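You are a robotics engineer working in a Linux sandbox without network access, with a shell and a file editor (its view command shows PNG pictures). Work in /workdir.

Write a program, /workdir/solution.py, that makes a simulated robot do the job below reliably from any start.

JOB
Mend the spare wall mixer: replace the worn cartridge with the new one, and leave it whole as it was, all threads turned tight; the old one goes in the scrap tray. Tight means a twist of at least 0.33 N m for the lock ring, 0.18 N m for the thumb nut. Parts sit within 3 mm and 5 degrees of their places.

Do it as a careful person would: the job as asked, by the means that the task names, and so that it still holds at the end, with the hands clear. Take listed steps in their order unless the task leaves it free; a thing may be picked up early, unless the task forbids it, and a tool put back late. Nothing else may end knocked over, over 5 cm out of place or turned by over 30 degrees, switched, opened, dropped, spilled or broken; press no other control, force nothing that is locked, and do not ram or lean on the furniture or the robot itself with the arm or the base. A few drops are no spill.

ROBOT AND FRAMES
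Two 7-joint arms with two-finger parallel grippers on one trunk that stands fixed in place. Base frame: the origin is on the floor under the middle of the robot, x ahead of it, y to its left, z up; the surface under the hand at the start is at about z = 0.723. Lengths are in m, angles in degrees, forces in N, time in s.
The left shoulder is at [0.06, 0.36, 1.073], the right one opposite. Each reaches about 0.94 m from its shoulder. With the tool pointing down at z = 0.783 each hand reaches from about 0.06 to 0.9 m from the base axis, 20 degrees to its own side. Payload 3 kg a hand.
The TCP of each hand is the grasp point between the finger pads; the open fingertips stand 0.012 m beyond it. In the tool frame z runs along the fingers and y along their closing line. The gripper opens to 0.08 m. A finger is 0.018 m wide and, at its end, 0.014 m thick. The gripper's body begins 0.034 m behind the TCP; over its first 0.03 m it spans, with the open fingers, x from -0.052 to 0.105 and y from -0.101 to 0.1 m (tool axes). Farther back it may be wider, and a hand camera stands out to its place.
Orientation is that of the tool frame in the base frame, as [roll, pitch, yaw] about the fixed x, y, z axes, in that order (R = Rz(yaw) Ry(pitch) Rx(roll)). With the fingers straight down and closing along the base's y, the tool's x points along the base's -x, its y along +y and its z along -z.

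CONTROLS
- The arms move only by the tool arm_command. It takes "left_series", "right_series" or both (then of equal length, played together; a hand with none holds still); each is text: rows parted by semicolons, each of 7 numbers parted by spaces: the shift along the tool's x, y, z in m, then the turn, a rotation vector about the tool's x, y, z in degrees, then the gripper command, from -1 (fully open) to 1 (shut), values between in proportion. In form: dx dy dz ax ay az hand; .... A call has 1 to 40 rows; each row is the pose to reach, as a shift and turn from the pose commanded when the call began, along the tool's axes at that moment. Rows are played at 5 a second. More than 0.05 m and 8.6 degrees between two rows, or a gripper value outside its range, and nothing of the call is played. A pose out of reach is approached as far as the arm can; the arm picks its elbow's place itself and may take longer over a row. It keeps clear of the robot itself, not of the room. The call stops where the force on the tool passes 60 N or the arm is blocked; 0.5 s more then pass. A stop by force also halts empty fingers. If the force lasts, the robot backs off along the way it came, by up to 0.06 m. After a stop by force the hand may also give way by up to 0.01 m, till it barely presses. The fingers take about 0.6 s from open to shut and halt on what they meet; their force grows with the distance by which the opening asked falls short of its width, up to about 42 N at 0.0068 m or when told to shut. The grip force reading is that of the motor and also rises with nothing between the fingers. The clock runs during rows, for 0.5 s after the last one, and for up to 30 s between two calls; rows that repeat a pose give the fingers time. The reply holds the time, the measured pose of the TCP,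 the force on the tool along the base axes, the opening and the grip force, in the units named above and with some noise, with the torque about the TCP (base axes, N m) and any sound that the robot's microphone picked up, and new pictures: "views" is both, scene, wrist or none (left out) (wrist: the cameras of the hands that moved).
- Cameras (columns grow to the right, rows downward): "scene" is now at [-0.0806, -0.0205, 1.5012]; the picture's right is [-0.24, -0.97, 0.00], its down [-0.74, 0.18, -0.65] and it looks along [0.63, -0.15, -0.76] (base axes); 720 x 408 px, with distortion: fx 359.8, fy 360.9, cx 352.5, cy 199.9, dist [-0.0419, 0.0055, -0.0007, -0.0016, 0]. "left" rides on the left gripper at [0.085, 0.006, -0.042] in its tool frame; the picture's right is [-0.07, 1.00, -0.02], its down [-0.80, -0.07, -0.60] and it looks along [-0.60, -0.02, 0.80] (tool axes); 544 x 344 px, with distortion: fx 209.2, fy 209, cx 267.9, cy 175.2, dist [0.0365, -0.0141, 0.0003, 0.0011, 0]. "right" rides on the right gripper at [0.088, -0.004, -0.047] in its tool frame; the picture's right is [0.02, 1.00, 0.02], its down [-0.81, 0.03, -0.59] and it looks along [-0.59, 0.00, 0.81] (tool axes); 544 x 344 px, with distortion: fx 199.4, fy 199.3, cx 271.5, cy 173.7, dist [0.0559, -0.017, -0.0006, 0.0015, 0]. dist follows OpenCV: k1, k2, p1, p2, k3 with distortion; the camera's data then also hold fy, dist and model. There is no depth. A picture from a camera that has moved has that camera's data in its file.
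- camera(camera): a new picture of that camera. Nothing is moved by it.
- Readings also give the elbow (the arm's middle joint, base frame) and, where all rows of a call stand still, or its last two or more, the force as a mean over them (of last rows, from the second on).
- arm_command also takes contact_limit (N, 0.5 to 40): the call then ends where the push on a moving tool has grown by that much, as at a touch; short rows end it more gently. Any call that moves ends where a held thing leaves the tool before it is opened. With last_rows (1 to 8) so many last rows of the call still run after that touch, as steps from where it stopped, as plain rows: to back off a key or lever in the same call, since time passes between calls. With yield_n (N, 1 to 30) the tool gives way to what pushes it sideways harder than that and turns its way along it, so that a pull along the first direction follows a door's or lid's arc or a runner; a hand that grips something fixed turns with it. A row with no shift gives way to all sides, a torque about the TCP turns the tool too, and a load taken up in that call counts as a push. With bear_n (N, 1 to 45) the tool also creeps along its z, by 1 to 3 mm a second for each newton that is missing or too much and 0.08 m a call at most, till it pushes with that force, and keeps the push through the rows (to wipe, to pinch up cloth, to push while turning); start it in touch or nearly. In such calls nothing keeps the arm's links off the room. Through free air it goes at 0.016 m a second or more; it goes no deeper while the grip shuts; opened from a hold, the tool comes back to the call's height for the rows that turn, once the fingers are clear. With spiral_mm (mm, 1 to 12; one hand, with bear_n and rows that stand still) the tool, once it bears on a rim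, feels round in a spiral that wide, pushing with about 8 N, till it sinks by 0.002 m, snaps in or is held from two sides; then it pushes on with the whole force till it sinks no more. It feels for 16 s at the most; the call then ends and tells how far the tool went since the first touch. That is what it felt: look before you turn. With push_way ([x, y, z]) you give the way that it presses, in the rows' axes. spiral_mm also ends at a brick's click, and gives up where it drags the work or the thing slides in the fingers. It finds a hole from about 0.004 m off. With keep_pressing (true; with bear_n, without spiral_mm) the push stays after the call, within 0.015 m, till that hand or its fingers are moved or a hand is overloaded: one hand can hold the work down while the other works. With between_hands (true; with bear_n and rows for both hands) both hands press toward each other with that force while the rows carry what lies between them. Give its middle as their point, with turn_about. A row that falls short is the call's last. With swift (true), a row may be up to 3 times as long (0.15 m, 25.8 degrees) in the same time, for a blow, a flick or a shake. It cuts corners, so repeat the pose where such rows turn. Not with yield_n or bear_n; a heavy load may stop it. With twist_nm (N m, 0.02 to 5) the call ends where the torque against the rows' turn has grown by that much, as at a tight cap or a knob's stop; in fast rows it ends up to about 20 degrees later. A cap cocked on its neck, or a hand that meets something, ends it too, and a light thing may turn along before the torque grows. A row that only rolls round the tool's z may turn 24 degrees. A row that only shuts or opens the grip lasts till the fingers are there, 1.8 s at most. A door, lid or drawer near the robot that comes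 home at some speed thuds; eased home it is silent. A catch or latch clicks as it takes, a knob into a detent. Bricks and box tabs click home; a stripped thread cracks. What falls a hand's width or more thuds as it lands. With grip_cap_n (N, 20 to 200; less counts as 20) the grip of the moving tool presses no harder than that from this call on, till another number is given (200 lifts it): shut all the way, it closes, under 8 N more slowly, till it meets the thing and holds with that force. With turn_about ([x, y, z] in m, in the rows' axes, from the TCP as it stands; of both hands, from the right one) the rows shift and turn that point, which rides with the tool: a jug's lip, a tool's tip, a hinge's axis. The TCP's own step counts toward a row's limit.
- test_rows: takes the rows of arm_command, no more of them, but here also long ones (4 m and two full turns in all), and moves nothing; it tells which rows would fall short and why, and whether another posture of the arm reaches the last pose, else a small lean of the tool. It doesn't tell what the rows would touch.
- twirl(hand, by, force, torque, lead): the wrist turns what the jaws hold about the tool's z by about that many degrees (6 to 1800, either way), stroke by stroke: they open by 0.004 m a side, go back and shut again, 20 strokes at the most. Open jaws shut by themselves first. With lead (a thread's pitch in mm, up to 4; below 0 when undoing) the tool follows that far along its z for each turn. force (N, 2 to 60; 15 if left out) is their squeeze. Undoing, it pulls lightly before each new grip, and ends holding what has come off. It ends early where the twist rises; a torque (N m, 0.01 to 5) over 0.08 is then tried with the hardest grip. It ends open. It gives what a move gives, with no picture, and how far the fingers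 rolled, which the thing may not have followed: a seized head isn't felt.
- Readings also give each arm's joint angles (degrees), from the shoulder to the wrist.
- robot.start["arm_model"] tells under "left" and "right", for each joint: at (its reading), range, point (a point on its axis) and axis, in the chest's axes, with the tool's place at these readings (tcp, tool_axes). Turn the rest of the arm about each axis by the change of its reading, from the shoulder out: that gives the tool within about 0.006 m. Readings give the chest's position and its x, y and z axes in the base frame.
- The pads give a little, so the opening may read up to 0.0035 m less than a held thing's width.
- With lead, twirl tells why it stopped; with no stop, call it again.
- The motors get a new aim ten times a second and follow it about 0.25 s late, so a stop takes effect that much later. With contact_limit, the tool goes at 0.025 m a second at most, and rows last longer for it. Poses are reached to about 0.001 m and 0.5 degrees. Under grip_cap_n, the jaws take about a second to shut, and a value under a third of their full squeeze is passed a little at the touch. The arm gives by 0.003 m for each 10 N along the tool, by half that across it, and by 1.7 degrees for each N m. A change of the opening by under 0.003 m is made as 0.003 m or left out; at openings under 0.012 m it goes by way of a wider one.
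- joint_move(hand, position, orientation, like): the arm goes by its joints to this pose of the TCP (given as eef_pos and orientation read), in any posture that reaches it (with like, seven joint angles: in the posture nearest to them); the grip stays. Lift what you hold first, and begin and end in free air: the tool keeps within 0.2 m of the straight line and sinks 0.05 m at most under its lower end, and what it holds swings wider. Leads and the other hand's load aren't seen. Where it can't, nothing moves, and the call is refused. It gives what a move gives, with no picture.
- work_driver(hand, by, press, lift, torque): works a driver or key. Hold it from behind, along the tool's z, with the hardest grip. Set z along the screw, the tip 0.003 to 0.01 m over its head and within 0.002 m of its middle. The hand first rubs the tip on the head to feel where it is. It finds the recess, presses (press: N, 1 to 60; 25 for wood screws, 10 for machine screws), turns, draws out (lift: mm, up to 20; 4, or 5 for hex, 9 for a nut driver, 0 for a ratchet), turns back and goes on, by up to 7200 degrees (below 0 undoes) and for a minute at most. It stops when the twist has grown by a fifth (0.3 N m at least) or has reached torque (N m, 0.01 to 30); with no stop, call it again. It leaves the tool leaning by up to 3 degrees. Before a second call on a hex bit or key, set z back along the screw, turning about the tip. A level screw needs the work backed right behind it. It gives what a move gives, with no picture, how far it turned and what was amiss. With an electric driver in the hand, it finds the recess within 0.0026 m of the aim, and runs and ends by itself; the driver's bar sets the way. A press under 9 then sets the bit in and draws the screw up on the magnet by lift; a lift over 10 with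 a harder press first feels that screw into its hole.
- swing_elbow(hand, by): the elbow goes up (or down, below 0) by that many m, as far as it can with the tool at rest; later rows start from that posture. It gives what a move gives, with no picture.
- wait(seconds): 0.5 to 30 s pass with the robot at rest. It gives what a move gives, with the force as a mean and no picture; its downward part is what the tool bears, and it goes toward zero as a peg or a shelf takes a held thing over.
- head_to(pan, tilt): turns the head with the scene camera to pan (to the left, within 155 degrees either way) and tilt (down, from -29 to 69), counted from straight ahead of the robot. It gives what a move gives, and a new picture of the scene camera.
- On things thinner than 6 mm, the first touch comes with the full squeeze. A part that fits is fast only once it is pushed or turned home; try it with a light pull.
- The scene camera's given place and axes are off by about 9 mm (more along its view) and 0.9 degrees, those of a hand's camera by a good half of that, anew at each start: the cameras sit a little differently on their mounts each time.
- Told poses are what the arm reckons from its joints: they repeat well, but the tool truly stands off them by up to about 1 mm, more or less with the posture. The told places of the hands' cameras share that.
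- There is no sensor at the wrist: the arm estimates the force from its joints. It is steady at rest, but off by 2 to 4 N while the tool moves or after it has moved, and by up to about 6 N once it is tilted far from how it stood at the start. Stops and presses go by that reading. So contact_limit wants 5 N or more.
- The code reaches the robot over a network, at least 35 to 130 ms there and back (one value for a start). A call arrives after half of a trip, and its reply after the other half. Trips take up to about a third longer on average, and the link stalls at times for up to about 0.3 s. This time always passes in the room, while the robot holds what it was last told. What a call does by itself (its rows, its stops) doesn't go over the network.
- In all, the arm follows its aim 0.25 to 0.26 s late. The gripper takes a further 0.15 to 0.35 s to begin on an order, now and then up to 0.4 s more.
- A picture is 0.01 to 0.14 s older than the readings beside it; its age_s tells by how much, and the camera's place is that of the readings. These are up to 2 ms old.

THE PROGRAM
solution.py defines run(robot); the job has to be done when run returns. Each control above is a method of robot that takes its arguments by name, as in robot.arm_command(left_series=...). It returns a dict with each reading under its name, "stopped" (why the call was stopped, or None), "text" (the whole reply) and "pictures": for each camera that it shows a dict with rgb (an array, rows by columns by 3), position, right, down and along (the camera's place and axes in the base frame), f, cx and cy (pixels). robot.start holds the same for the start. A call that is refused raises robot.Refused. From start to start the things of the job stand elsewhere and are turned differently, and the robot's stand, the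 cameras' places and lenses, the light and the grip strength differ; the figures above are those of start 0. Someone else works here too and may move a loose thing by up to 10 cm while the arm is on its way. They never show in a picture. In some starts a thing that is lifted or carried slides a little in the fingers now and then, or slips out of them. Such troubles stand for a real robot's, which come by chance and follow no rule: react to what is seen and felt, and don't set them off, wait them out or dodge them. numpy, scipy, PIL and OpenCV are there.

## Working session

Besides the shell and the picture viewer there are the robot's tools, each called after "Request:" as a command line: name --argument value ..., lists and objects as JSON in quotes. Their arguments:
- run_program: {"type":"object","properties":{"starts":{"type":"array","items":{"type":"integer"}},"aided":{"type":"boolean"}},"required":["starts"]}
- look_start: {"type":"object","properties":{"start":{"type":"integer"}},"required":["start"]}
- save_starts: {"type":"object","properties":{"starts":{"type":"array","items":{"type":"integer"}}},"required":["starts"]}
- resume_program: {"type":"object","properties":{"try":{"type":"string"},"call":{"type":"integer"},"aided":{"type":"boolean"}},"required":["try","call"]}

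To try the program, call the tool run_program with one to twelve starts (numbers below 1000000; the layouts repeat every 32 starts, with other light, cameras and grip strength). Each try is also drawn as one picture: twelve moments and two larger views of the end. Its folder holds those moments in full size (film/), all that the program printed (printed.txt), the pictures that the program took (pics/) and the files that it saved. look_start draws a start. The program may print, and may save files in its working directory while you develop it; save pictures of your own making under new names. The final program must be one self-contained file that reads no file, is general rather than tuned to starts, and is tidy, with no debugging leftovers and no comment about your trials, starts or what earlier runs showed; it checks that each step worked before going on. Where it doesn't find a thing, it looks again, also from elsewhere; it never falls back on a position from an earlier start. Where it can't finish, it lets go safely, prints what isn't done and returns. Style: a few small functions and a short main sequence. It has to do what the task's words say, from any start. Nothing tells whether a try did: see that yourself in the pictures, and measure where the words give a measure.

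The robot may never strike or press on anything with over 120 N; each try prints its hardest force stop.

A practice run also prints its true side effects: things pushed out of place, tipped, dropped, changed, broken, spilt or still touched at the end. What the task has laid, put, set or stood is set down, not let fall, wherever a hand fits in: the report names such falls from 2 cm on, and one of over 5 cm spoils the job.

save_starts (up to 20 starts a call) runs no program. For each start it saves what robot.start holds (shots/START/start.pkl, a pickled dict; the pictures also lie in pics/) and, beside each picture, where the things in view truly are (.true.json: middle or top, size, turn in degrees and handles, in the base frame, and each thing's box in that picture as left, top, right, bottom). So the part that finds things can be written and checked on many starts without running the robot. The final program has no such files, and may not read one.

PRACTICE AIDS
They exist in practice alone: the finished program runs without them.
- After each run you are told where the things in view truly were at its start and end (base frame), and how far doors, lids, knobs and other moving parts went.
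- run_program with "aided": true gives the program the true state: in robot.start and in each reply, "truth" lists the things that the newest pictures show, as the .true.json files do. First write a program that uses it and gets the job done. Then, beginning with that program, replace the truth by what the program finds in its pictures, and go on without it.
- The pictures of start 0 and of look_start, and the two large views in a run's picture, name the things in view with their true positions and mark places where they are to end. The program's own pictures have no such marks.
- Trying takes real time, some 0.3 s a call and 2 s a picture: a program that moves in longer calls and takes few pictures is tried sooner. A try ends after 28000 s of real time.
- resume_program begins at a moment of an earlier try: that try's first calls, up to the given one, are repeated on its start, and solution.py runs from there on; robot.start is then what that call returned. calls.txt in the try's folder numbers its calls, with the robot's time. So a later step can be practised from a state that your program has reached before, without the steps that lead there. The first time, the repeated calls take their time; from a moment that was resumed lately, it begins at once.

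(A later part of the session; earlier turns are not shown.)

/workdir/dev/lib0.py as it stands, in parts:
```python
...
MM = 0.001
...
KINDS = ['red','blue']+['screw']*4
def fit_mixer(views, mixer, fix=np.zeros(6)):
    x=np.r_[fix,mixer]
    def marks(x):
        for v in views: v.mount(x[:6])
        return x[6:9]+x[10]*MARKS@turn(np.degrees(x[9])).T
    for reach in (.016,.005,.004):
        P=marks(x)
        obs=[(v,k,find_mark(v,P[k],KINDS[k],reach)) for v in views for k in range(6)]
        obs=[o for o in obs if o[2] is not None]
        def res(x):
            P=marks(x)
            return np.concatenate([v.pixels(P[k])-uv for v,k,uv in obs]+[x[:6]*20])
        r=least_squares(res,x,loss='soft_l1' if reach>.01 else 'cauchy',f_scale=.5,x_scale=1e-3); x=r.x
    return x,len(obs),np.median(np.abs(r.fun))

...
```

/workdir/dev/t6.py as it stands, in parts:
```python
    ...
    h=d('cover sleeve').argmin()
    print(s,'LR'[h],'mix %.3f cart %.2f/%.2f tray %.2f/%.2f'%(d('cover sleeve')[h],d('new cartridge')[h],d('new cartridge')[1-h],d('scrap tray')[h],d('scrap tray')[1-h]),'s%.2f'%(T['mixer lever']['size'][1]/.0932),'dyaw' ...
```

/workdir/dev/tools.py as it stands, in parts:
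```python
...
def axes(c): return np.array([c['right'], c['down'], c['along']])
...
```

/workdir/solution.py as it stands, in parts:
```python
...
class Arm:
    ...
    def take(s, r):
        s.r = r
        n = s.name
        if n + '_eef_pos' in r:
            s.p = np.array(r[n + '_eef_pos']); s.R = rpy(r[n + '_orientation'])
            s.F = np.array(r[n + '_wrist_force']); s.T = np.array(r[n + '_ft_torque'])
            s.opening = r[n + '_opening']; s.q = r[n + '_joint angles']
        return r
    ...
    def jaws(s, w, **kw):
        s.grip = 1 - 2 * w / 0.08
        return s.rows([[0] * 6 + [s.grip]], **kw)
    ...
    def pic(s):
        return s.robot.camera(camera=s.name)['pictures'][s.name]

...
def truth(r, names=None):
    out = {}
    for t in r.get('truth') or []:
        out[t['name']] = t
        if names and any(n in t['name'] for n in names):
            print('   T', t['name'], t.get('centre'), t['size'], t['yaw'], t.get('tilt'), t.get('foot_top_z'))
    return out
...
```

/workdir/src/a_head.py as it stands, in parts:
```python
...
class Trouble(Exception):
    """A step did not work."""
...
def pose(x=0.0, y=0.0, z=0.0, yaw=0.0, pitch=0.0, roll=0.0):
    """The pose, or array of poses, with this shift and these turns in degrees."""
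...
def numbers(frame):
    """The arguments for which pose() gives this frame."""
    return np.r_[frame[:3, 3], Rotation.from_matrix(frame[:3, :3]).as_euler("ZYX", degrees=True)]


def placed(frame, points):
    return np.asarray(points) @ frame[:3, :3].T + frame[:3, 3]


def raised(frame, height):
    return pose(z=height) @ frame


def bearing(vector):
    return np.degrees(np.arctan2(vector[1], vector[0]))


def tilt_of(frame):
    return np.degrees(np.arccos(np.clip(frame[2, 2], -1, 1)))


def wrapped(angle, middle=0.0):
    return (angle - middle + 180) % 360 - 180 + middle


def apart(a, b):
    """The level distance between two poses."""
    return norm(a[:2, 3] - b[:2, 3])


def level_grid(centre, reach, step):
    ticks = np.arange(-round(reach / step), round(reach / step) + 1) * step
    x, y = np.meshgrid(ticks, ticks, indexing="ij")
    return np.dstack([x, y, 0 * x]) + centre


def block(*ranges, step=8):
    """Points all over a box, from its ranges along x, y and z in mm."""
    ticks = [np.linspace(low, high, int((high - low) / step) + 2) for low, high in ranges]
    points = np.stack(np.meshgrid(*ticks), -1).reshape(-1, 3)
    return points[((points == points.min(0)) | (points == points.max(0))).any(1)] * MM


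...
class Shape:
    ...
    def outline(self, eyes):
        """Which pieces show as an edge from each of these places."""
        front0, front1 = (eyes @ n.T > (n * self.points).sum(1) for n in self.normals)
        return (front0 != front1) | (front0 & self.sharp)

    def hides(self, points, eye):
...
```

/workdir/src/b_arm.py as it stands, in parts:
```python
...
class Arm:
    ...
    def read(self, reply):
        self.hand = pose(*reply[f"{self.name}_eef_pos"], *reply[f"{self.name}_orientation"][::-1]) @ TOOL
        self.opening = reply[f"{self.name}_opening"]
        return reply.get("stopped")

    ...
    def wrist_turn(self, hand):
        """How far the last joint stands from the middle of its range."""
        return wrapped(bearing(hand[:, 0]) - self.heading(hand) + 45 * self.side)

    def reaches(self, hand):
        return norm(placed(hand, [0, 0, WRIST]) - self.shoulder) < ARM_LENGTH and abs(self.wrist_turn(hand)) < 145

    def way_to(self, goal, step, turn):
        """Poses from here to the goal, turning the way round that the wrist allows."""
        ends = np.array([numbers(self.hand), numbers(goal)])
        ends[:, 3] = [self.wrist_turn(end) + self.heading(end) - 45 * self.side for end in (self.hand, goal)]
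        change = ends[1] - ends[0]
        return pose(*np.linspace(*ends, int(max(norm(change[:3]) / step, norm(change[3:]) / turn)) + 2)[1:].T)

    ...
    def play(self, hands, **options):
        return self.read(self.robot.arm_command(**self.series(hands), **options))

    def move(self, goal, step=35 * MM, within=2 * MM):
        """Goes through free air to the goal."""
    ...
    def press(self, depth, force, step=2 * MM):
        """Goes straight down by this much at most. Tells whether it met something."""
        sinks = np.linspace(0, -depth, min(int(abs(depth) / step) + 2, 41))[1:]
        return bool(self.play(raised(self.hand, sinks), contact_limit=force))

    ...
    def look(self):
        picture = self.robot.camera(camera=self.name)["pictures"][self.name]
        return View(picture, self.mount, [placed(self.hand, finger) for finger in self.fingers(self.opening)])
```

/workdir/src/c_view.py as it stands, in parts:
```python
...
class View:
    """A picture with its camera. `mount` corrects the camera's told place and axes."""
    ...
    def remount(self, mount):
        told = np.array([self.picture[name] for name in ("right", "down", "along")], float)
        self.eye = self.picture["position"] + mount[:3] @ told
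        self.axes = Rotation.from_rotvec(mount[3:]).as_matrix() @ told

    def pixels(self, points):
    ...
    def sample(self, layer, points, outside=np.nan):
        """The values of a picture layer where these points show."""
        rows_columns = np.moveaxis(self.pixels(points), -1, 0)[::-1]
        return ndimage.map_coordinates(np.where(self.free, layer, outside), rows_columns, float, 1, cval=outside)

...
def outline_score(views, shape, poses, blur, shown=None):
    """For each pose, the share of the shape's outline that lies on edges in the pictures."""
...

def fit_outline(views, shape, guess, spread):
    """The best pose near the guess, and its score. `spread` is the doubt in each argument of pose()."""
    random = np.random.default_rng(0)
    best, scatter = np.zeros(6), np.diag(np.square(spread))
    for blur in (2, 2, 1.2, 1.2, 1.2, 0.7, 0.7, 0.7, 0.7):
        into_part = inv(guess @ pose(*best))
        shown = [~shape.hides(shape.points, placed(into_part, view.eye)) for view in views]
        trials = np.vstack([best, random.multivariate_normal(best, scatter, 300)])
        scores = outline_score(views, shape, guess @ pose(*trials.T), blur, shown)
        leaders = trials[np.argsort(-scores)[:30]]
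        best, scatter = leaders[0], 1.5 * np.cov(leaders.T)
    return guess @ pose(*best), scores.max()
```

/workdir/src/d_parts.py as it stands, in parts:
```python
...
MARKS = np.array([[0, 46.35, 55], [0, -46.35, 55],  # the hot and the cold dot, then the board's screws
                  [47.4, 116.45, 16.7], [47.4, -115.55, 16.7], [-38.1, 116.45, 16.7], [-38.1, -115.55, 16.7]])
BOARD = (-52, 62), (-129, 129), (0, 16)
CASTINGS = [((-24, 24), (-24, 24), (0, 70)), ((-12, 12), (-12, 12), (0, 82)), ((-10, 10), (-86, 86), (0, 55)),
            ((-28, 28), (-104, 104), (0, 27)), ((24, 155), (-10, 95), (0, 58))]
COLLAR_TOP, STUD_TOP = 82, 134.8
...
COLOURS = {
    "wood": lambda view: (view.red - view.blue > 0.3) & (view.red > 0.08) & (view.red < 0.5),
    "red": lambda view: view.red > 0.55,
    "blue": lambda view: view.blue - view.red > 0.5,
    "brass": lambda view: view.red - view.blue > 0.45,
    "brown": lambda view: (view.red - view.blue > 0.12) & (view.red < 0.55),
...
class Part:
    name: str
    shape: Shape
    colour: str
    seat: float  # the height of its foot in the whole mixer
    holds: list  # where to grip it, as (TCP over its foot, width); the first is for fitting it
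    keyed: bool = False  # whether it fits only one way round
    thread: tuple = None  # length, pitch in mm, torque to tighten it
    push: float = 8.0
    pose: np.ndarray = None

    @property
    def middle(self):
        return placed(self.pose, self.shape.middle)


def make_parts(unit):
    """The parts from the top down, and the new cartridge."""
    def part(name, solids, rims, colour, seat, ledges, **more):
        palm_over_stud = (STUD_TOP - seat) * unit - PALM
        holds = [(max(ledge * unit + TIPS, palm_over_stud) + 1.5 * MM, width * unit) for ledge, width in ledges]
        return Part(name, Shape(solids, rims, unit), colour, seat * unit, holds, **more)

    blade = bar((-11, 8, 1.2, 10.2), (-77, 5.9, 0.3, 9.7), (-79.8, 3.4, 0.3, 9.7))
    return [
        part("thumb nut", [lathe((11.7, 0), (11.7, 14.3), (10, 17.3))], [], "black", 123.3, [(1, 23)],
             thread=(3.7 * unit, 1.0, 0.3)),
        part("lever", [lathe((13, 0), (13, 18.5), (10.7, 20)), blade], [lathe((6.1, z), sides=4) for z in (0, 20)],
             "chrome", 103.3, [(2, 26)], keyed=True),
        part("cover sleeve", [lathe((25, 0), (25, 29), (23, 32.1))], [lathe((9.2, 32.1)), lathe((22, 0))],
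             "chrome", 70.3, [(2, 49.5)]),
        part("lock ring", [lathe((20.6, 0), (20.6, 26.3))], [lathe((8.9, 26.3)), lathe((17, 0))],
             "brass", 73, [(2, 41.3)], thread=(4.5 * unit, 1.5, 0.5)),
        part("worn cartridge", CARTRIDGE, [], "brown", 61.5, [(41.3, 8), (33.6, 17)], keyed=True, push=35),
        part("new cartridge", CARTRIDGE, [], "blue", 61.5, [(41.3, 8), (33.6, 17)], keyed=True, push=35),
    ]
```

```bash
cd /workdir/src && python3 - <<'E'
s=open('d_parts.py').read()
s=s.replace('''holds: list  # where to grip it, as (TCP over its foot, width); the first is for fitting it''','''holds: list  # ways to grip it: TCP over its foot, width, degrees between like grips; the first is for fitting''')
s=s.replace('''holds = [(max(ledge * unit + TIPS, palm_over_stud) + 1.5 * MM, width * unit) for ledge, width in ledges]''','''holds = [(max(ledge * unit + TIPS, palm_over_stud) + 1.5 * MM, width * unit, turn)
                 for ledge, width, turn in ledges]''')
s=s.replace("[(1, 23)]","[(1, 23, 15)]").replace("[(2, 26)]","[(2, 26, 180)]").replace("[(2, 49.5)]","[(2, 49.5, 15)]").replace("[(2, 41.3)]","[(2, 41.3, 15)]").replace("[(41.3, 8), (33.6, 17)]","stem_and_neck")
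s=s.replace("    return [\n        part(\"thumb","    stem_and_neck = [(41.3, 8, 90), (33.6, 17, 15)]\n    return [\n        part(\"thumb")
open('d_parts.py','w').write(s)
E
cat > e_bench.py <<'E'
# ---------------------------------------------------------------- the work place

TRAY_RIM = [((x, x), (-60, 60), (28, 28)) for x in (-49, 49)] + [((-49, 49), (y, y), (28, 28)) for y in (-60, 60)]
TRAY_FLOOR = 4 * MM


class Bench:
    """What is known of the work place, and the arms' ways through it."""

    def __init__(self, robot):
        self.robot = robot
        self.arms = [Arm(robot, "left"), Arm(robot, "right")]
        self.arm = self.arms[0]
        self.mixer = self.tray = self.held = self.grip = None  # grip: the held part's pose in the hand
        self.unit, self.parts = MM, []

    def seat(self, part):
        return raised(self.mixer, part.seat)

    def on_mixer(self, part):
        return part.pose is not None and apart(part.pose, self.mixer) < 15 * MM

    def floor(self, points):
        """These points, let down on the table, the board or the tray's floor."""
        local = placed(inv(self.mixer), points)[..., :2] / self.unit
        low, high = np.transpose(BOARD)
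        height = ((low[:2] < local) & (local < high[:2])).all(-1) * high[2] * self.unit
        if self.tray is not None:
            height += (abs(placed(inv(self.tray), points)[..., :2]) < [0.049, 0.06]).all(-1) * TRAY_FLOOR
        return np.stack([points[..., 0], points[..., 1], self.mixer[2, 3] + height], -1)

    def obstacles(self, leave_out):
        points = [placed(self.mixer, block(*box) * self.unit / MM) for box in [BOARD, *CASTINGS]]
        points += [placed(self.tray, block(*box)) for box in TRAY_RIM if self.tray is not None]
        points += [placed(part.pose, part.shape.points) for part in self.parts
                   if part.pose is not None and part not in leave_out]
        return np.concatenate(points)

    def headroom(self, leave_out=()):
        """A function that tells how far a set of points stays above all that stands on the table."""
        def cells(points):
            return tuple(np.clip((points[:, :2] + [0, 0.9]) / (3 * MM), 0, 599).astype(int).T)

        heights, solid = np.full((600, 600), self.mixer[2, 3]), self.obstacles(leave_out)
        np.maximum.at(heights, cells(solid), solid[:, 2])
        heights = ndimage.maximum_filter(heights, 5)
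        return lambda points: (points[:, 2] - heights[cells(points)]).min()

    def travel(self, goal, within=2 * MM):
        """Takes the hand to the goal, high enough to pass over everything."""
        arm, room = self.arm, self.headroom([self.held])
        bulk = arm.bulk(arm.opening)
        if self.held:
            bulk = np.vstack([bulk, placed(self.grip, self.held.shape.points)])
        level = 15 * MM + max(hand[2, 3] - room(placed(hand, bulk)) for hand in arm.way_to(goal, 6 * MM, 3))
        for end in (arm.hand, goal):
            if end[2, 3] < level:
                arm.move(raised(end, level - end[2, 3]), 15 * MM if end is arm.hand else 35 * MM)
        arm.move(goal, within=within)

    def change_to(self, arm):
        if arm is not self.arm:
            self.travel(self.arm.home)
            self.arm = arm
        if arm.mount is None:
            survey_mixer(self, MOUNT)

    def look_from(self, hand):
        """A picture from this pose, drawn in toward the shoulder and raised as far as it has to be."""
        arm = self.arm
        inward = (arm.shoulder - hand[:3, 3]) * [0.01, 0.01, 0]
        while norm(placed(hand, [0, 0, WRIST]) - arm.shoulder) > ARM_LENGTH:
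            hand = pose(*inward) @ hand
        self.travel(raised(hand, max(0, 16 * MM - self.headroom()(placed(hand, arm.bulk(arm.opening))))))
        return arm.look()

    def look_around(self, point):
        """Three close pictures of this point, by an arm that gets near it."""
        above = pose(*point - 0.04 * self.mixer[:3, 0] + [0, 0, 0.04])
        if norm(placed(above, [0, 0, WRIST]) - self.arm.shoulder) > ARM_LENGTH:
            self.change_to(min(self.arms, key=lambda arm: norm(point - arm.shoulder)))
        turns = np.array([-85, 85, 0]) * (1 if self.arm.wrist_turn(self.arm.hand) < 45 * self.arm.side else -1)
        return [self.look_from(above @ pose(yaw=self.arm.heading(above) + turn)) for turn in turns]

    def look_about(self, first):
        """Wide pictures, one by one: toward this point, then all over the table."""
        points = placed(self.mixer, [(x, y, 0) for x in (0.1, -0.18) for y in (-0.5, -0.25, 0, 0.25)])
        for point in [first, *sorted(points, key=lambda point: norm(point - first))]:
            if norm(point - self.arm.shoulder) > 1.0:
                self.change_to(min(self.arms, key=lambda arm: norm(point - arm.shoulder)))
            above = pose(*point[:2], self.mixer[2, 3] + 0.22)
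            yield self.look_from(above @ pose(yaw=bearing(self.mixer[:, 0])) @ pose(x=-0.04, pitch=15))


E
cat > f_find.py <<'E'
# ---------------------------------------------------------------- finding things

MOUNT, PLACE, EVERYTHING = slice(0, 6), slice(6, 9), slice(0, 11)  # the unknowns of fit_mixer
ROUGH_TABLE = 0.723
GOOD_MATCH = 0.3


def spot_board(views):
    """The mixer's rough pose from the border of its wooden board, or None."""
    step = 5 * MM
    grid = level_grid([0.6, 0, ROUGH_TABLE + 15 * MM], 0.7, step)
    seen = np.array([view.sample(COLOURS["wood"](view), grid) for view in views])
    wood = np.nansum(seen, 0) / np.maximum(np.isfinite(seen).sum(0), 1)
    best, found = 0.3, None
    for yaw in range(-60, 61, 3):
        local = abs(placed(pose(yaw=-yaw), level_grid(0, 0.18, step)))
        outside = np.maximum(local[..., 0] - 0.06, local[..., 1] - 0.136)
        inner, outer = (-0.025 < outside) & (outside < 0), (0.005 < outside) & (outside < 0.03)
        score = cv2.filter2D(wood, -1, inner / inner.sum() - outer / outer.sum(), borderType=cv2.BORDER_CONSTANT)
        if score.max() > best:
            best, found = score.max(), pose(*grid.reshape(-1, 3)[score.argmax(), :2], ROUGH_TABLE, yaw)
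    return found


def find_mark(view, point, red, reach):
    """The pixel of a small round spot near this point that is redder, or else bluer, than its ground."""
    grid = level_grid(point, reach + 8 * MM, 0.5 * MM)
    patch = view.sample(view.red if red else view.blue - view.red, grid)
    if np.isnan(patch).any():
        return None
    disc = cv2.getStructuringElement(cv2.MORPH_ELLIPSE, (25, 25))
    spots = cv2.morphologyEx(cv2.GaussianBlur(patch, (0, 0), 1).astype(np.float32), cv2.MORPH_TOPHAT, disc)
    peak = (cv2.GaussianBlur(spots, (0, 0), 3) * (norm(grid - point, axis=2) < reach)).argmax()
    labels = ndimage.label(spots > 0.4 * spots.flat[peak])[0]
    blob = labels == labels.flat[peak]
    if spots.flat[peak] < 0.2 or blob.sum() < 30:
        return None
    narrow, wide = 4 * np.sqrt(np.linalg.eigvalsh(np.cov(grid[blob][:, :2].T)))
    if wide > min(12 * MM, 1.5 * narrow):
        return None
    return view.pixels(np.average(grid[blob], 0, np.minimum(spots[blob] / spots.flat[peak] - 0.4, 0.3)))


def fit_mixer(bench, views, unknowns):
    """Fits the camera's mount and the mixer's place, turn and size to the marks. Tells whether they agree."""
    mount = np.zeros(6) if bench.arm.mount is None else bench.arm.mount
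    values = np.r_[mount, numbers(bench.mixer)[:4], bench.unit / MM]

    def marks(trial):
        values[unknowns] = trial
        for view in views:
            view.remount(values[MOUNT])
        return placed(pose(*values[6:10]), MARKS * values[10] * MM)

    def misses(trial):
        points = marks(trial)
        return np.concatenate([view.pixels(points[k]) - pixel for view, k, pixel in seen] + [20 * values[MOUNT]])

    for reach, loss in [(16 * MM, "soft_l1"), (5 * MM, "cauchy"), (4 * MM, "cauchy")][unknowns == PLACE:]:
        seen = [(view, k, pixel) for k, point in enumerate(marks(values[unknowns])) for view in views
                if (pixel := find_mark(view, point, k == 0, reach)) is not None]
        fit = least_squares(misses, values[unknowns].copy(), loss=loss, f_scale=0.5, x_scale="jac")
        agreeing = (norm(misses(fit.x)[:-6].reshape(-1, 2), axis=1) < 1).sum()
    if agreeing < 2 * len(views) + 1:
        return False
    bench.arm.mount, bench.mixer, bench.unit = values[MOUNT], pose(*values[6:10]), values[10] * MM
    return True


def survey_mixer(bench, unknowns):
    above = raised(bench.mixer, 0.21)
    heading = bench.arm.heading(above) - bearing(above[:, 0])
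    stands = [pose(x=-0.14, pitch=-25), pose(-0.05, 0.04, roll=-22), pose(-0.05, -0.04, roll=22),
              *(pose(yaw=heading + turn) for turn in (-90, -45, 45, 90))]
    if not fit_mixer(bench, [bench.look_from(above @ stand) for stand in stands], unknowns):
        raise Trouble("the marks on the mixer do not show")


def find_mixer(bench):
    """Finds the mixer, first in the opening pictures and else by turning the head."""
    def pictures():
        yield bench.robot.start["pictures"]
        for arm in bench.arms:
            arm.move(arm.home)
        for pan, tilt in itertools.product((0, 25, -25), (48, 60)):
            yield bench.robot.head_to(pan=pan, tilt=tilt)["pictures"]

    for shown in pictures():
        bench.mixer = spot_board([View(picture) for picture in shown.values()])
        if bench.mixer is not None:
            bench.arms.sort(key=lambda arm: norm(bench.mixer[:3, 3] - arm.shoulder))
            bench.arm, idle = bench.arms
            idle.move(idle.home)
            try:
                return survey_mixer(bench, EVERYTHING)
            except Trouble as trouble:
                print(f"Looking again: {trouble}.")
    raise Trouble("the mixer is nowhere to be seen")


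def spot_tray(bench, view):
    """The pose of the red tray if the picture shows all of it, or None."""
    grid = level_grid([*view.eye[:2], bench.mixer[2, 3] + 26 * MM], 0.4, 2 * MM)
    red = view.sample(COLOURS["red"](view), grid)
    labels = ndimage.label(ndimage.binary_opening(red > 0.5))[0]
    if not labels.any():
        return None
    blob = labels == np.bincount(labels[labels > 0]).argmax()
    centre, sides, yaw = cv2.minAreaRect(grid[blob][:, :2].astype(np.float32))
    if min(sides) < 0.075 or max(sides) > 0.17 or np.isnan(red[ndimage.binary_dilation(blob)]).sum() > 20:
        return None
    yaw += 90 * (sides[0] > sides[1])
    return pose(*centre, bench.mixer[2, 3], wrapped(2 * yaw) / 2)


def find_tray(bench):
    first = placed(bench.mixer, [0, -0.15, 0]) if bench.tray is None else bench.tray[:3, 3]
    for view in bench.look_about(first):
        if (tray := spot_tray(bench, view)) is not None:
            bench.tray = tray
            return
    raise Trouble("the scrap tray is nowhere to be seen")


def colour_share(views, part, points):
    """How much of the part's colour shows around these points."""
    masks = [cv2.GaussianBlur(COLOURS[part.colour](view).astype(np.float32), (0, 0), 3) for view in views]
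    return np.mean([view.sample(mask, points, 0) for view, mask in zip(views, masks)], 0)


def likely_poses(bench, views, part, centre, reach, step):
    """Resting poses around the centre in which the part matches the pictures, the best first."""
    spots = bench.floor(level_grid(centre, reach, step).reshape(-1, 3))
    middles = spots + part.shape.middle
    spots = spots[colour_share(views, part, middles) > 0.3]
    rests = pose(yaw=np.arange(0, 360, 6 if part.name == "lever" else 360))
    poses = (pose(*spots.T)[:, None] @ rests).reshape(-1, 4, 4) if len(spots) else np.zeros((0, 4, 4))
    scores = np.concatenate([outline_score(views, part.shape, some, 2)
                             for some in np.array_split(poses, len(poses) // 2000 + 1)])
    poses = poses[np.argsort(-scores)[:(scores > 0.6 * GOOD_MATCH).sum()]]
    while len(poses):
        yield poses[0]
        poses = poses[norm(poses[:, :3, 3] - poses[0, :3, 3], axis=1) > 20 * MM]


def turned_to_key(views, part, found, unit):
    """The pose of the new cartridge, turned to where its white key shows, or where no blue rules it out."""
    poses = found @ pose(yaw=np.arange(0, 360, 3))
    scores = outline_score(views, part.shape, poses, 1)
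    keys = (poses @ [-14.5 * unit, 0, 17.5 * unit, 1])[:, :3]
    for view in views:
        facing = ((view.eye - keys) * -poses[:, :3, 0]).sum(1) / norm((view.eye - keys)[:, :2], axis=1)
        scores += (facing > 0.55) * (0.3 - view.sample(COLOURS["blue"](view), keys, 0.3))
    return poses[ndimage.gaussian_filter1d(scores, 1.5, mode="wrap").argmax()]


def measure(bench, part, guess):
    """Looks closely for the part near the guessed pose. Tells whether it is there."""
    top = placed(guess, part.shape.points)[:, 2].max()
    views = bench.look_around(np.r_[guess[:2, 3], top])
    seated = apart(guess, bench.mixer) < 15 * MM
    if not seated:
        guess = next(likely_poses(bench, views, part, guess[:3, 3], 20 * MM, 2.5 * MM), None)
        if guess is None:
            return False
    if part.colour == "blue":
        guess = turned_to_key(views, part, fit_outline(views, part.shape, guess, [MM, MM, MM, 0, 0, 0])[0], bench.unit)
    found, score = fit_outline(views, part.shape, guess, [MM, MM, 2 * MM, 3 * part.keyed, seated, seated])
    if score < GOOD_MATCH or colour_share(views, part, placed(found, [part.shape.middle * 1.6]))[0] < 0.3:
        return False
    part.pose = found
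    return True


def locate(bench, part):
    """Finds the part: where it was left, or else anywhere on the table."""
    last = bench.mixer @ pose(y=-0.1) if part.pose is None else part.pose
    if part.pose is not None and measure(bench, part, part.pose):
        return
    part.pose = None
    for view in bench.look_about(last[:3, 3]):
        guesses = likely_poses(bench, [view], part, view.eye + 0.25 * view.axes[2], 0.26, 4 * MM)
        if any(measure(bench, part, guess) for guess in itertools.islice(guesses, 2)):
            return
    raise Trouble(f"the {part.name} is nowhere to be seen")


E
cat > g_handle.py <<'E'
# ---------------------------------------------------------------- handling parts

PLAY = 20 * MM  # how much wider than a part the jaws open


def workable(bench, arm, hand, width, room):
    """Whether the arm gets to this pose, touching nothing and keeping off the leaflet behind the work."""
    if not arm.reaches(hand):
        return False
    bulk, back = placed(hand, arm.bulk(min(width + PLAY, WIDE))), bench.mixer[:3, 0]
    return room(bulk) > MM and (bulk @ back).max() < max(hand[:3, 3] @ back + 0.072, bench.mixer[:3, 3] @ back + 0.15)


def awkwardness(arm, hand):
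    return 4 * tilt_of(hand) + abs(wrapped(bearing(hand[:, 0]) - arm.heading(hand) / 2))


def choose_grip(bench, part, goals, fitting):
    """The easiest (arm, hand pose, width) to take the part with and hold it at one of the goals, or None."""
    room = bench.headroom([other for other in bench.parts if other is part or bench.on_mixer(other)])
    grips = []
    for rank, (height, width, turn) in enumerate(part.holds[:1] if fitting else part.holds):
        for frame in part.pose @ pose(z=height, yaw=np.arange(0, 1 if fitting and part.keyed else 360, turn)):
            leans = [0] if fitting or len(part.holds) == 1 else range(-30, 31, 10)
            for lean, arm in itertools.product(leans, bench.arms[:1] if fitting else bench.arms):
                hand = pose(*frame[:3, 3], bearing(frame[:, 1]) - 90, lean)
                grips.append((awkwardness(arm, hand) + 60 * rank + 150 * bench.arms.index(arm), arm, hand, width))
    for _, arm, hand, width in sorted(grips, key=lambda grip: grip[0]):
        ends = goals @ inv(part.pose) @ hand
        if workable(bench, arm, hand, width, room) and any(workable(bench, arm, end, width, room) for end in ends):
            return arm, hand, width
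    return None


def easiest_goal(bench, goals):
    arm, room = bench.arm, bench.headroom([part for part in bench.parts if part is bench.held or bench.on_mixer(part)])
    goals = [goal for goal in goals if workable(bench, arm, raised(goal @ inv(bench.grip), 5 * MM), arm.opening, room)]
    if not goals:
        raise Trouble(f"the {bench.held.name} cannot be put there in this grip")
    return min(goals, key=lambda goal: awkwardness(arm, goal @ inv(bench.grip)))


def turned_round(frame):
    return frame @ pose(yaw=np.arange(0, 360, 15))


def free_places(bench, part, arms):
    """Places on the table before the mixer with room around them, that these arms reach; the nearest first."""
    solid = cKDTree(bench.obstacles([part])[:, :2])
    spots = itertools.product(np.arange(-0.24, 0.01, 0.02), np.arange(-0.3, 0.31, 0.02))
    places = [bench.mixer @ pose(x, y) for x, y in sorted(spots, key=lambda spot: np.hypot(spot[0], spot[1] - 0.05))]
    return [place for place in places if all(norm(place[:2, 3] - arm.shoulder[:2]) < 0.72 for arm in arms)
            and solid.query(placed(place, part.shape.points)[:, :2])[0].min() > 0.07]


def grasp(bench, part, arm, hand, width):
    bench.change_to(arm)
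    depth = placed(part.pose, part.shape.points)[:, 2].max() + TIPS + 20 * MM - hand[2, 3]
    bench.travel(raised(hand, depth), MM)
    if fit_outline([arm.look()], part.shape, part.pose, [MM, MM, 0, 0, 0, 0])[1] < 0.7 * GOOD_MATCH:
        raise Trouble(f"the {part.name} has moved")
    arm.jaws(width + PLAY)
    if arm.press(depth, 10, 5 * MM):
        raise Trouble(f"the fingers met something beside the {part.name}")
    arm.move(hand, within=0.3 * MM)
    arm.jaws(0)
    if abs(arm.opening - width) > 4 * MM:
        raise Trouble(f"the jaws did not close on the {part.name}")


def twirl(arm, **settings):
    """Turns what is between the jaws until the robot stops by itself, and tells why it did."""
    for _ in range(4):
        if stopped := arm.read(arm.robot.twirl(hand=arm.name, force=40, **settings)):
            break
    arm.gap = 0 if "still held" in str(stopped) else arm.opening
    return str(stopped)


def pick_up(bench, part, arm, hand, width):
    grasp(bench, part, arm, hand, width)
    grip = inv(arm.hand) @ part.pose
    if part.thread and bench.on_mixer(part):
        if "come off" not in twirl(arm, by=-1800, lead=-part.thread[1], torque=1.2):
            raise Trouble(f"the {part.name} did not come off its thread")
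    bench.held, bench.grip = part, grip
    if bench.on_mixer(part) and arm.press(-entry(bench, part), 40, 4 * MM):
        raise Trouble(f"the {part.name} did not come away")


def entry(bench, part):
    """How far above its seat the part is clear of the mixer."""
    return (COLLAR_TOP if len(part.holds) > 1 else STUD_TOP) * bench.unit - part.seat + 6 * MM


def check_grip(bench, view):
    """Measures how the held part lies in the fingers by now."""
    arm, part = bench.arm, bench.held
    found, score = fit_outline([view], part.shape, arm.hand @ bench.grip, [MM, MM, MM, 2 * part.keyed, 2, 2])
    return found, score


def set_down(bench, goal):
    arm, part = bench.arm, bench.held
    bench.travel(raised(goal @ inv(bench.grip), 12 * MM))
    if not arm.press(24 * MM, 6):
        raise Trouble(f"nothing is under the {part.name}")
    part.pose = goal
    release(bench)


def release(bench):
    bench.arm.jaws(bench.arm.opening + PLAY)
    bench.held = None
    bench.arm.move(raised(bench.arm.hand, 50 * MM), 15 * MM)
    bench.arm.jaws(WIDE)


def hover_over(bench, place):
    """Carries the held part over this place. Gives the pose to put it in, and a picture from there."""
    goal = easiest_goal(bench, turned_round(place))
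    bench.travel(raised(goal @ inv(bench.grip), 0.1))
    view = bench.arm.look()
    check_grip(bench, view)
    return goal, view


def park(bench, part, arms):
    """Moves the part to a free place on the table."""
    places = free_places(bench, part, arms)[:12]
    plan = places and choose_grip(bench, part, turned_round(places[0]), False)
    if not plan:
        raise Trouble(f"there is no way to take the {part.name} and put it down")
    pick_up(bench, part, *plan)
    goal, view = hover_over(bench, places[0])
    set_down(bench, goal)


def fetch(bench, part, goals, fitting):
    """Takes the part in a grip that serves the goals, by way of the table if there is no such grip yet."""
    for _ in range(4):
        locate(bench, part)
        if plan := choose_grip(bench, part, goals, fitting):
            return pick_up(bench, part, *plan)
        park(bench, part, bench.arms)
    raise Trouble(f"no grip on the {part.name} serves")


E
cat > h_steps.py <<'E'
# ---------------------------------------------------------------- the job

def take_off(bench, part):
    locate(bench, part)
    if bench.on_mixer(part):
        park(bench, part, bench.arms[:1])


def scrap(bench, part):
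    fetch(bench, part, turned_round(raised(bench.tray, TRAY_FLOOR)), False)
    for _ in range(4):
        goal, view = hover_over(bench, raised(bench.tray, TRAY_FLOOR))
        tray = spot_tray(bench, view)
        if tray is None:
            find_tray(bench)
        else:
            bench.tray = tray
            if apart(goal, tray) < 12 * MM:
                return set_down(bench, goal)
    raise Trouble("the scrap tray does not stay in place")


def insert(bench, part):
    """Lowers the held part on its seat, or on the start of its thread."""
    arm, lead_in = bench.arm, part.thread[0] if part.thread else 0
    goal = bench.seat(part) if part.keyed else easiest_goal(bench, turned_round(bench.seat(part)))
    turn = inv(bench.seat(part)) @ goal
    bench.travel(raised(goal @ inv(bench.grip), entry(bench, part)))
    view = arm.look()
    fit_mixer(bench, [view], PLACE)
    check_grip(bench, view)
    home = raised(bench.seat(part) @ turn @ inv(bench.grip), lead_in)
    arm.move(raised(home, entry(bench, part) - lead_in), within=0.2 * MM)
    arm.press(arm.hand[2, 3] - home[2, 3] + 5 * MM, 7)
    if part.push > 10:
        arm.press(arm.hand[2, 3] - home[2, 3] + 15 * MM, part.push)
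    if arm.hand[2, 3] - home[2, 3] > 3 * MM:
        arm.play([arm.hand] * 3, bear_n=part.push, spiral_mm=3)
    if arm.hand[2, 3] - home[2, 3] > 3 * MM:
        raise Trouble(f"the {part.name} does not go down")
    part.pose = bench.seat(part)


def in_place(bench, part):
    offset = numbers(inv(bench.seat(part)) @ part.pose)
    return norm(offset[:3]) < 2.5 * MM and norm(offset[3:] * [part.keyed, 1, 1]) < 4.5


def fit(bench, part):
    fetch(bench, part, bench.seat(part)[None] if part.keyed else turned_round(bench.seat(part)), True)
    insert(bench, part)
    if part.thread:
        bench.held = None
        if "rose to the torque" not in twirl(bench.arm, by=1800, lead=part.thread[1], torque=part.thread[2]):
            raise Trouble(f"the {part.name} does not turn tight")
    release(bench)
    if not measure(bench, part, bench.seat(part)) or not in_place(bench, part):
        print(f"the {part.name} does not sit right")


def persist(step, bench, part):
    step(bench, part)


def run(robot):
    bench = Bench(robot)
    try:
        find_mixer(bench)
        *covers, worn, new = bench.parts = make_parts(bench.unit)
        for part in [*covers, worn]:
            part.pose = bench.seat(part)
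        find_tray(bench)
        locate(bench, new)
        for part in covers:
            persist(take_off, bench, part)
        persist(scrap, bench, worn)
        for part in [new, *reversed(covers)]:
            persist(fit, bench, part)
    except Trouble as trouble:
        print(f"Not done: {trouble}.")
    bench.travel(bench.arm.home)
E
cat > z_dev.py <<'E'


# ======== DEV ONLY ========
import pickle, time, traceback
np.set_printoptions(precision=1, suppress=True, linewidth=220)
LOG, IMS, TRUE, STATE = [], [], {}, {'n': 0, 't': 0, 'bench': None, 'depth': 0}
NAMES = {'lever': 'mixer lever'}
def log(*a):
    LOG.append('%4d %6.1f ' % (STATE['n'], STATE['t']) + ' ' * STATE['depth'] + ' '.join(str(x) for x in a))
def rel(T):
    b = STATE['bench']; v = numbers(inv(b.mixer) @ T); v[:3] *= 1000
    return v
class Spy:
    def __init__(s, robot):
        s.robot, s.start, s.calls = robot, robot.start, []
        s.note(robot.start)
    def note(s, r):
        for t in r.get('truth') or []:
            TRUE[t['name']] = dict(t, n=STATE['n'])
    def __getattr__(s, name):
        def f(**kw):
            r = getattr(s.robot, name)(**kw)
            STATE['n'] += 1; STATE['t'] = r.get('time', STATE['t']); s.note(r)
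            b = STATE['bench']
            s.calls.append((STATE['n'], name, kw, {k: v for k, v in r.items() if k != 'pictures'}, b and dict(mixer=b.mixer, unit=b.unit, mount=b.arm.mount, hand=b.arm.hand, opening=b.arm.opening, held=b.held and b.held.name, grip=b.grip, tray=b.tray, poses={p.name: p.pose for p in b.parts})))
            for p in (r.get('pictures') or {}).values(): p['n'] = STATE['n']
            opts = {k: v for k, v in kw.items() if 'series' not in k and k != 'camera'}
            if name not in ('camera', 'head_to', 'test_rows') and (r.get('stopped') or opts):
                h = kw.get('hand') or ('left' if 'left_series' in kw else 'right')
                z = (r[h + '_eef_pos'][2] - b.mixer[2, 3]) * 1000 if b.mixer is not None else 0
                log('.', name, opts, 'z %.1f open %.1f' % (z, 1000 * r[h + '_opening']), 'F', r[h + '_wrist_force'], r.get('fingers rolled', ''), (r.get('stopped') or '').replace('the force on the tool changed by as much as was asked; the commanded pose now lies on the row\'s line, as far along as the tool got', 'TOUCH')[:260])
            return r
        return f
def draw(v, sh, T, size=260, text=''):
    eye = placed(inv(T), v.eye); m = sh.outline(eye) & ~sh.hides(sh.points, eye)
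    uv = v.pixels(placed(T, sh.points[m])); d = v.pixels(placed(T, sh.points[m] + sh.spans[m] * .15)) - uv
    h, w = v.rgb.shape[:2]; q = np.clip(uv, 0, [w, h]); c = (q.max(0) + q.min(0)) / 2
    z = min(6, size / ((q.max(0) - q.min(0)).max() + 24))
    A = np.array([[-z, 0, size / 2 + z * c[0]], [0, -z, size / 2 + z * c[1]]])
    rgb = v.rgb.copy(); rgb[~v.free] *= [1, .8, .8]
    im = cv2.warpAffine(rgb, A, (size, size), flags=cv2.INTER_CUBIC).clip(0, 255); im = (255 * (im / 255) ** .65).astype(np.uint8)
    for a, b in zip((uv - d) @ A[:, :2].T + A[:, 2], (uv + d) @ A[:, :2].T + A[:, 2]):
        if abs(a).max() < 5000: cv2.line(im, tuple((a * 16).astype(int).tolist()), tuple((b * 16).astype(int).tolist()), (0, 255, 0), 1, cv2.LINE_AA, 4)
    cv2.putText(im, text, (3, 13), 0, .45, (255, 255, 0), 1)
    return im
def true_of(part):
    t = TRUE.get(NAMES.get(part.name, part.name)); b = STATE['bench']
    if not t: return ''
    c = placed(inv(b.mixer), [*t['centre'][:2], t['foot_top_z'][0]]) * 1000
    return 'TRUE@%d %s yaw %.0f tilt %s' % (t['n'], c, wrapped(t['yaw'] + 90 - bearing(b.mixer[:, 0])), t['tilt'])
def wrap(name, after=None, before=None):
    f = globals()[name]
    def g(*a, **k):
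        if before: log(name, before(*a, **k)); STATE['depth'] += 1
        t = time.process_time()
        try: r = f(*a, **k)
        except Trouble as e:
            log('!!', name, e); raise
        finally:
            if before: STATE['depth'] -= 1
        if after: log(name, '->', after(r, *a, **k), '(%.0fs)' % (time.process_time() - t) if time.process_time() - t > 3 else '')
        return r
    globals()[name] = g
def _fit(r, views, shape, guess, spread, *a, **k):
    part = [p for p in STATE['bench'].parts if p.shape is shape][0]
    try: IMS.append(draw(views[-1], shape, r[0], text='%d %s %.2f' % (views[-1].picture.get('n', 0), part.name, r[1])))
    except Exception: pass
    d = numbers(inv(guess) @ r[0]); d[:3] *= 1000
    return '%s x%d %.2f at %s moved %s %s' % (part.name, len(views), r[1], rel(r[0]), d, true_of(part))
wrap('fit_outline', _fit)
wrap('fit_mixer', lambda r, b, v, u: '%s %s s %.3f mount %s' % (r, np.round(numbers(b.mixer)[:4] * [1000, 1000, 1000, 1], 2).tolist(), b.unit * 1000, None if b.arm.mount is None else b.arm.mount * 1000))
wrap('spot_tray', lambda r, b, v: '%s true %s' % (None if r is None else numbers(r)[:4] * [1000, 1000, 1000, 1], [TRUE.get('scrap tray', {}).get(k) for k in ('centre', 'yaw')]))
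wrap('choose_grip', lambda r, *a, **k: r and '%s %s w %.1f' % (r[0].name, rel(r[1]), r[2] * 1000))
wrap('measure', lambda r, *a, **k: r)
wrap('grasp', lambda r, b, *a: 'opening %.1f' % (b.arm.opening * 1000))
for _n in ('take_off', 'scrap', 'fit', 'park', 'insert', 'locate'): wrap(_n, before=lambda b, p, *a, **k: p.name)
wrap('set_down', before=lambda b, g: rel(g))
_init = Bench.__init__
def _binit(self, robot):
    _init(self, robot); STATE['bench'] = self
Bench.__init__ = _binit
_run = run
def run(robot):
    spy = Spy(robot); spy.Refused = robot.Refused; t = time.process_time()
    try: _run(spy)
    except Exception: log(traceback.format_exc()); print(traceback.format_exc()[-400:])
    print('calls', STATE['n'], 'time', STATE['t'], 'cpu %.0f' % (time.process_time() - t))
    open('log.txt', 'w').write('\n'.join(LOG) + '\n')
    pickle.dump(spy.calls, open('calls.pkl', 'wb'))
    for k in range(0, len(IMS), 35):
        ims = IMS[k:k + 35]; ims += [np.zeros_like(ims[0])] * (-len(ims) % 7)
        cv2.imwrite('fits%d.jpg' % (k // 35), np.vstack([np.hstack(ims[j:j + 7]) for j in range(0, len(ims), 7)])[..., ::-1])
E
cat > ../build.sh <<'E'
#!/bin/bash
cd /workdir/src
if [ "$1" = final ]; then cat [a-h]_*.py > ../solution.py; else cat [a-h]_*.py z_dev.py $1 > ../solution.py; fi
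python3 -m py_compile ../solution.py && wc -l ../solution.py
E
chmod +x ../build.sh; ../build.sh
```

```text
981 ../solution.py
```

Request:
run_program --starts '[0,1,8,15]' --aided true

```text
start 0: the program ran to its end; ended at 209 s after 67 calls; force stops 0; side effects: none; picture: runs/014_start0/film.png
truly, at the start (base frame, m): new cartridge middle [0.553, -0.01, 0.76], turned -176.0 degrees; cover sleeve middle [0.647, 0.049, 0.81], turned -96.0 degrees; mixer lever middle [0.612, 0.053, 0.837], turned -96.0 degrees; thumb nut middle [0.647, 0.049, 0.857], turned 34.0 degrees; scrap top [0.615, -0.297, 0.727], turned -96.0 degrees; scrap tray middle [0.615, -0.297, 0.737], turned -96.0 degrees
truly, at the end (base frame, m): new cartridge middle [0.553, -0.01, 0.76], turned -176.0 degrees; cover sleeve middle [0.647, 0.049, 0.81], turned -96.0 degrees; mixer lever middle [0.612, 0.053, 0.836], turned -96.0 degrees; thumb nut middle [0.513, 0.123, 0.732], turned -155.0 degrees; worn cartridge middle [0.645, 0.049, 0.822], turned -96.0 degrees; scrap top [0.615, -0.297, 0.727], turned -96.0 degrees
Not done: there is no way to take the lever and put it down.
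calls 67 time 209.1 cpu 6

start 1: the program ran to its end; ended at 560 s after 294 calls; force stops 0; side effects: none; picture: runs/014_start1/film.png
truly, at the start (base frame, m): new cartridge middle [0.764, -0.144, 0.767], turned -176.0 degrees; cover sleeve middle [0.711, 0.023, 0.823], turned -102.0 degrees; mixer lever middle [0.674, 0.031, 0.852], turned -102.0 degrees; thumb nut middle [0.711, 0.023, 0.876], turned 26.0 degrees; scrap top [0.588, -0.141, 0.73], turned 125.0 degrees; scrap tray middle [0.588, -0.141, 0.74], turned 125.0 degrees
truly, at the end (base frame, m): new cartridge middle [0.764, -0.144, 0.767], turned -176.0 degrees; cover sleeve middle [0.711, 0.023, 0.823], turned -102.0 degrees; mixer lever middle [0.509, 0.026, 0.737], turned -102.0 degrees; thumb nut middle [0.545, 0.013, 0.758], turned 31.0 degrees; worn cartridge middle [0.709, 0.024, 0.835], turned -102.0 degrees; scrap top [0.588, -0.141, 0.73], turned 125.0 degrees
Not done: the right arm falls short.
calls 294 time 559.9 cpu 26

start 8: the program ran to its end; ended at 568 s after 294 calls; force stops 0; side effects: none; picture: runs/014_start8/film.png
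truly, at the start (base frame, m): new cartridge middle [0.623, -0.373, 0.767], turned 157.0 degrees; cover sleeve middle [0.734, -0.137, 0.82], turned -105.0 degrees; mixer lever middle [0.7, -0.128, 0.848], turned -105.0 degrees; thumb nut middle [0.734, -0.137, 0.868], turned -105.0 degrees; scrap top [0.725, -0.424, 0.733], turned -100.0 degrees; scrap tray middle [0.725, -0.424, 0.743], turned -100.0 degrees
truly, at the end (base frame, m): new cartridge middle [0.623, -0.373, 0.767], turned 157.0 degrees; cover sleeve middle [0.735, -0.137, 0.82], turned -105.0 degrees; mixer lever middle [0.56, -0.132, 0.739], turned -75.0 degrees; thumb nut middle [0.619, -0.025, 0.738], turned 72.0 degrees; worn cartridge middle [0.732, -0.137, 0.832], turned -102.0 degrees; scrap top [0.725, -0.424, 0.733], turned -100.0 degrees
Not done: the right arm falls short.
calls 294 time 567.9 cpu 28

start 15: the program ran to its end; ended at 240 s after 98 calls; force stops 1, the hardest at 60 N; side effects: none; picture: runs/014_start15/film.png
truly, at the start (base frame, m): new cartridge middle [0.733, 0.009, 0.764], turned -67.0 degrees; cover sleeve middle [0.622, 0.172, 0.818], turned -80.0 degrees; mixer lever middle [0.586, 0.165, 0.845], turned -80.0 degrees; thumb nut middle [0.622, 0.172, 0.869], turned 133.0 degrees; scrap top [0.621, -0.121, 0.729], turned -139.0 degrees; scrap tray middle [0.621, -0.121, 0.739], turned -139.0 degrees
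truly, at the end (base frame, m): new cartridge middle [0.733, 0.009, 0.764], turned -67.0 degrees; cover sleeve middle [0.622, 0.172, 0.818], turned -80.0 degrees; mixer lever middle [0.453, 0.138, 0.736], turned -110.0 degrees; thumb nut middle [0.469, 0.224, 0.734], turned 131.0 degrees; worn cartridge middle [0.62, 0.172, 0.83], turned -80.0 degrees; scrap top [0.621, -0.121, 0.729], turned -139.0 degrees
Not done: the left arm stopped in row 3 (left hand): the force on the tool passed its limit at 60 N (the readings are from after the stop); the commanded pose is now the measured one.
calls 98 time 240.0 cpu 9
```

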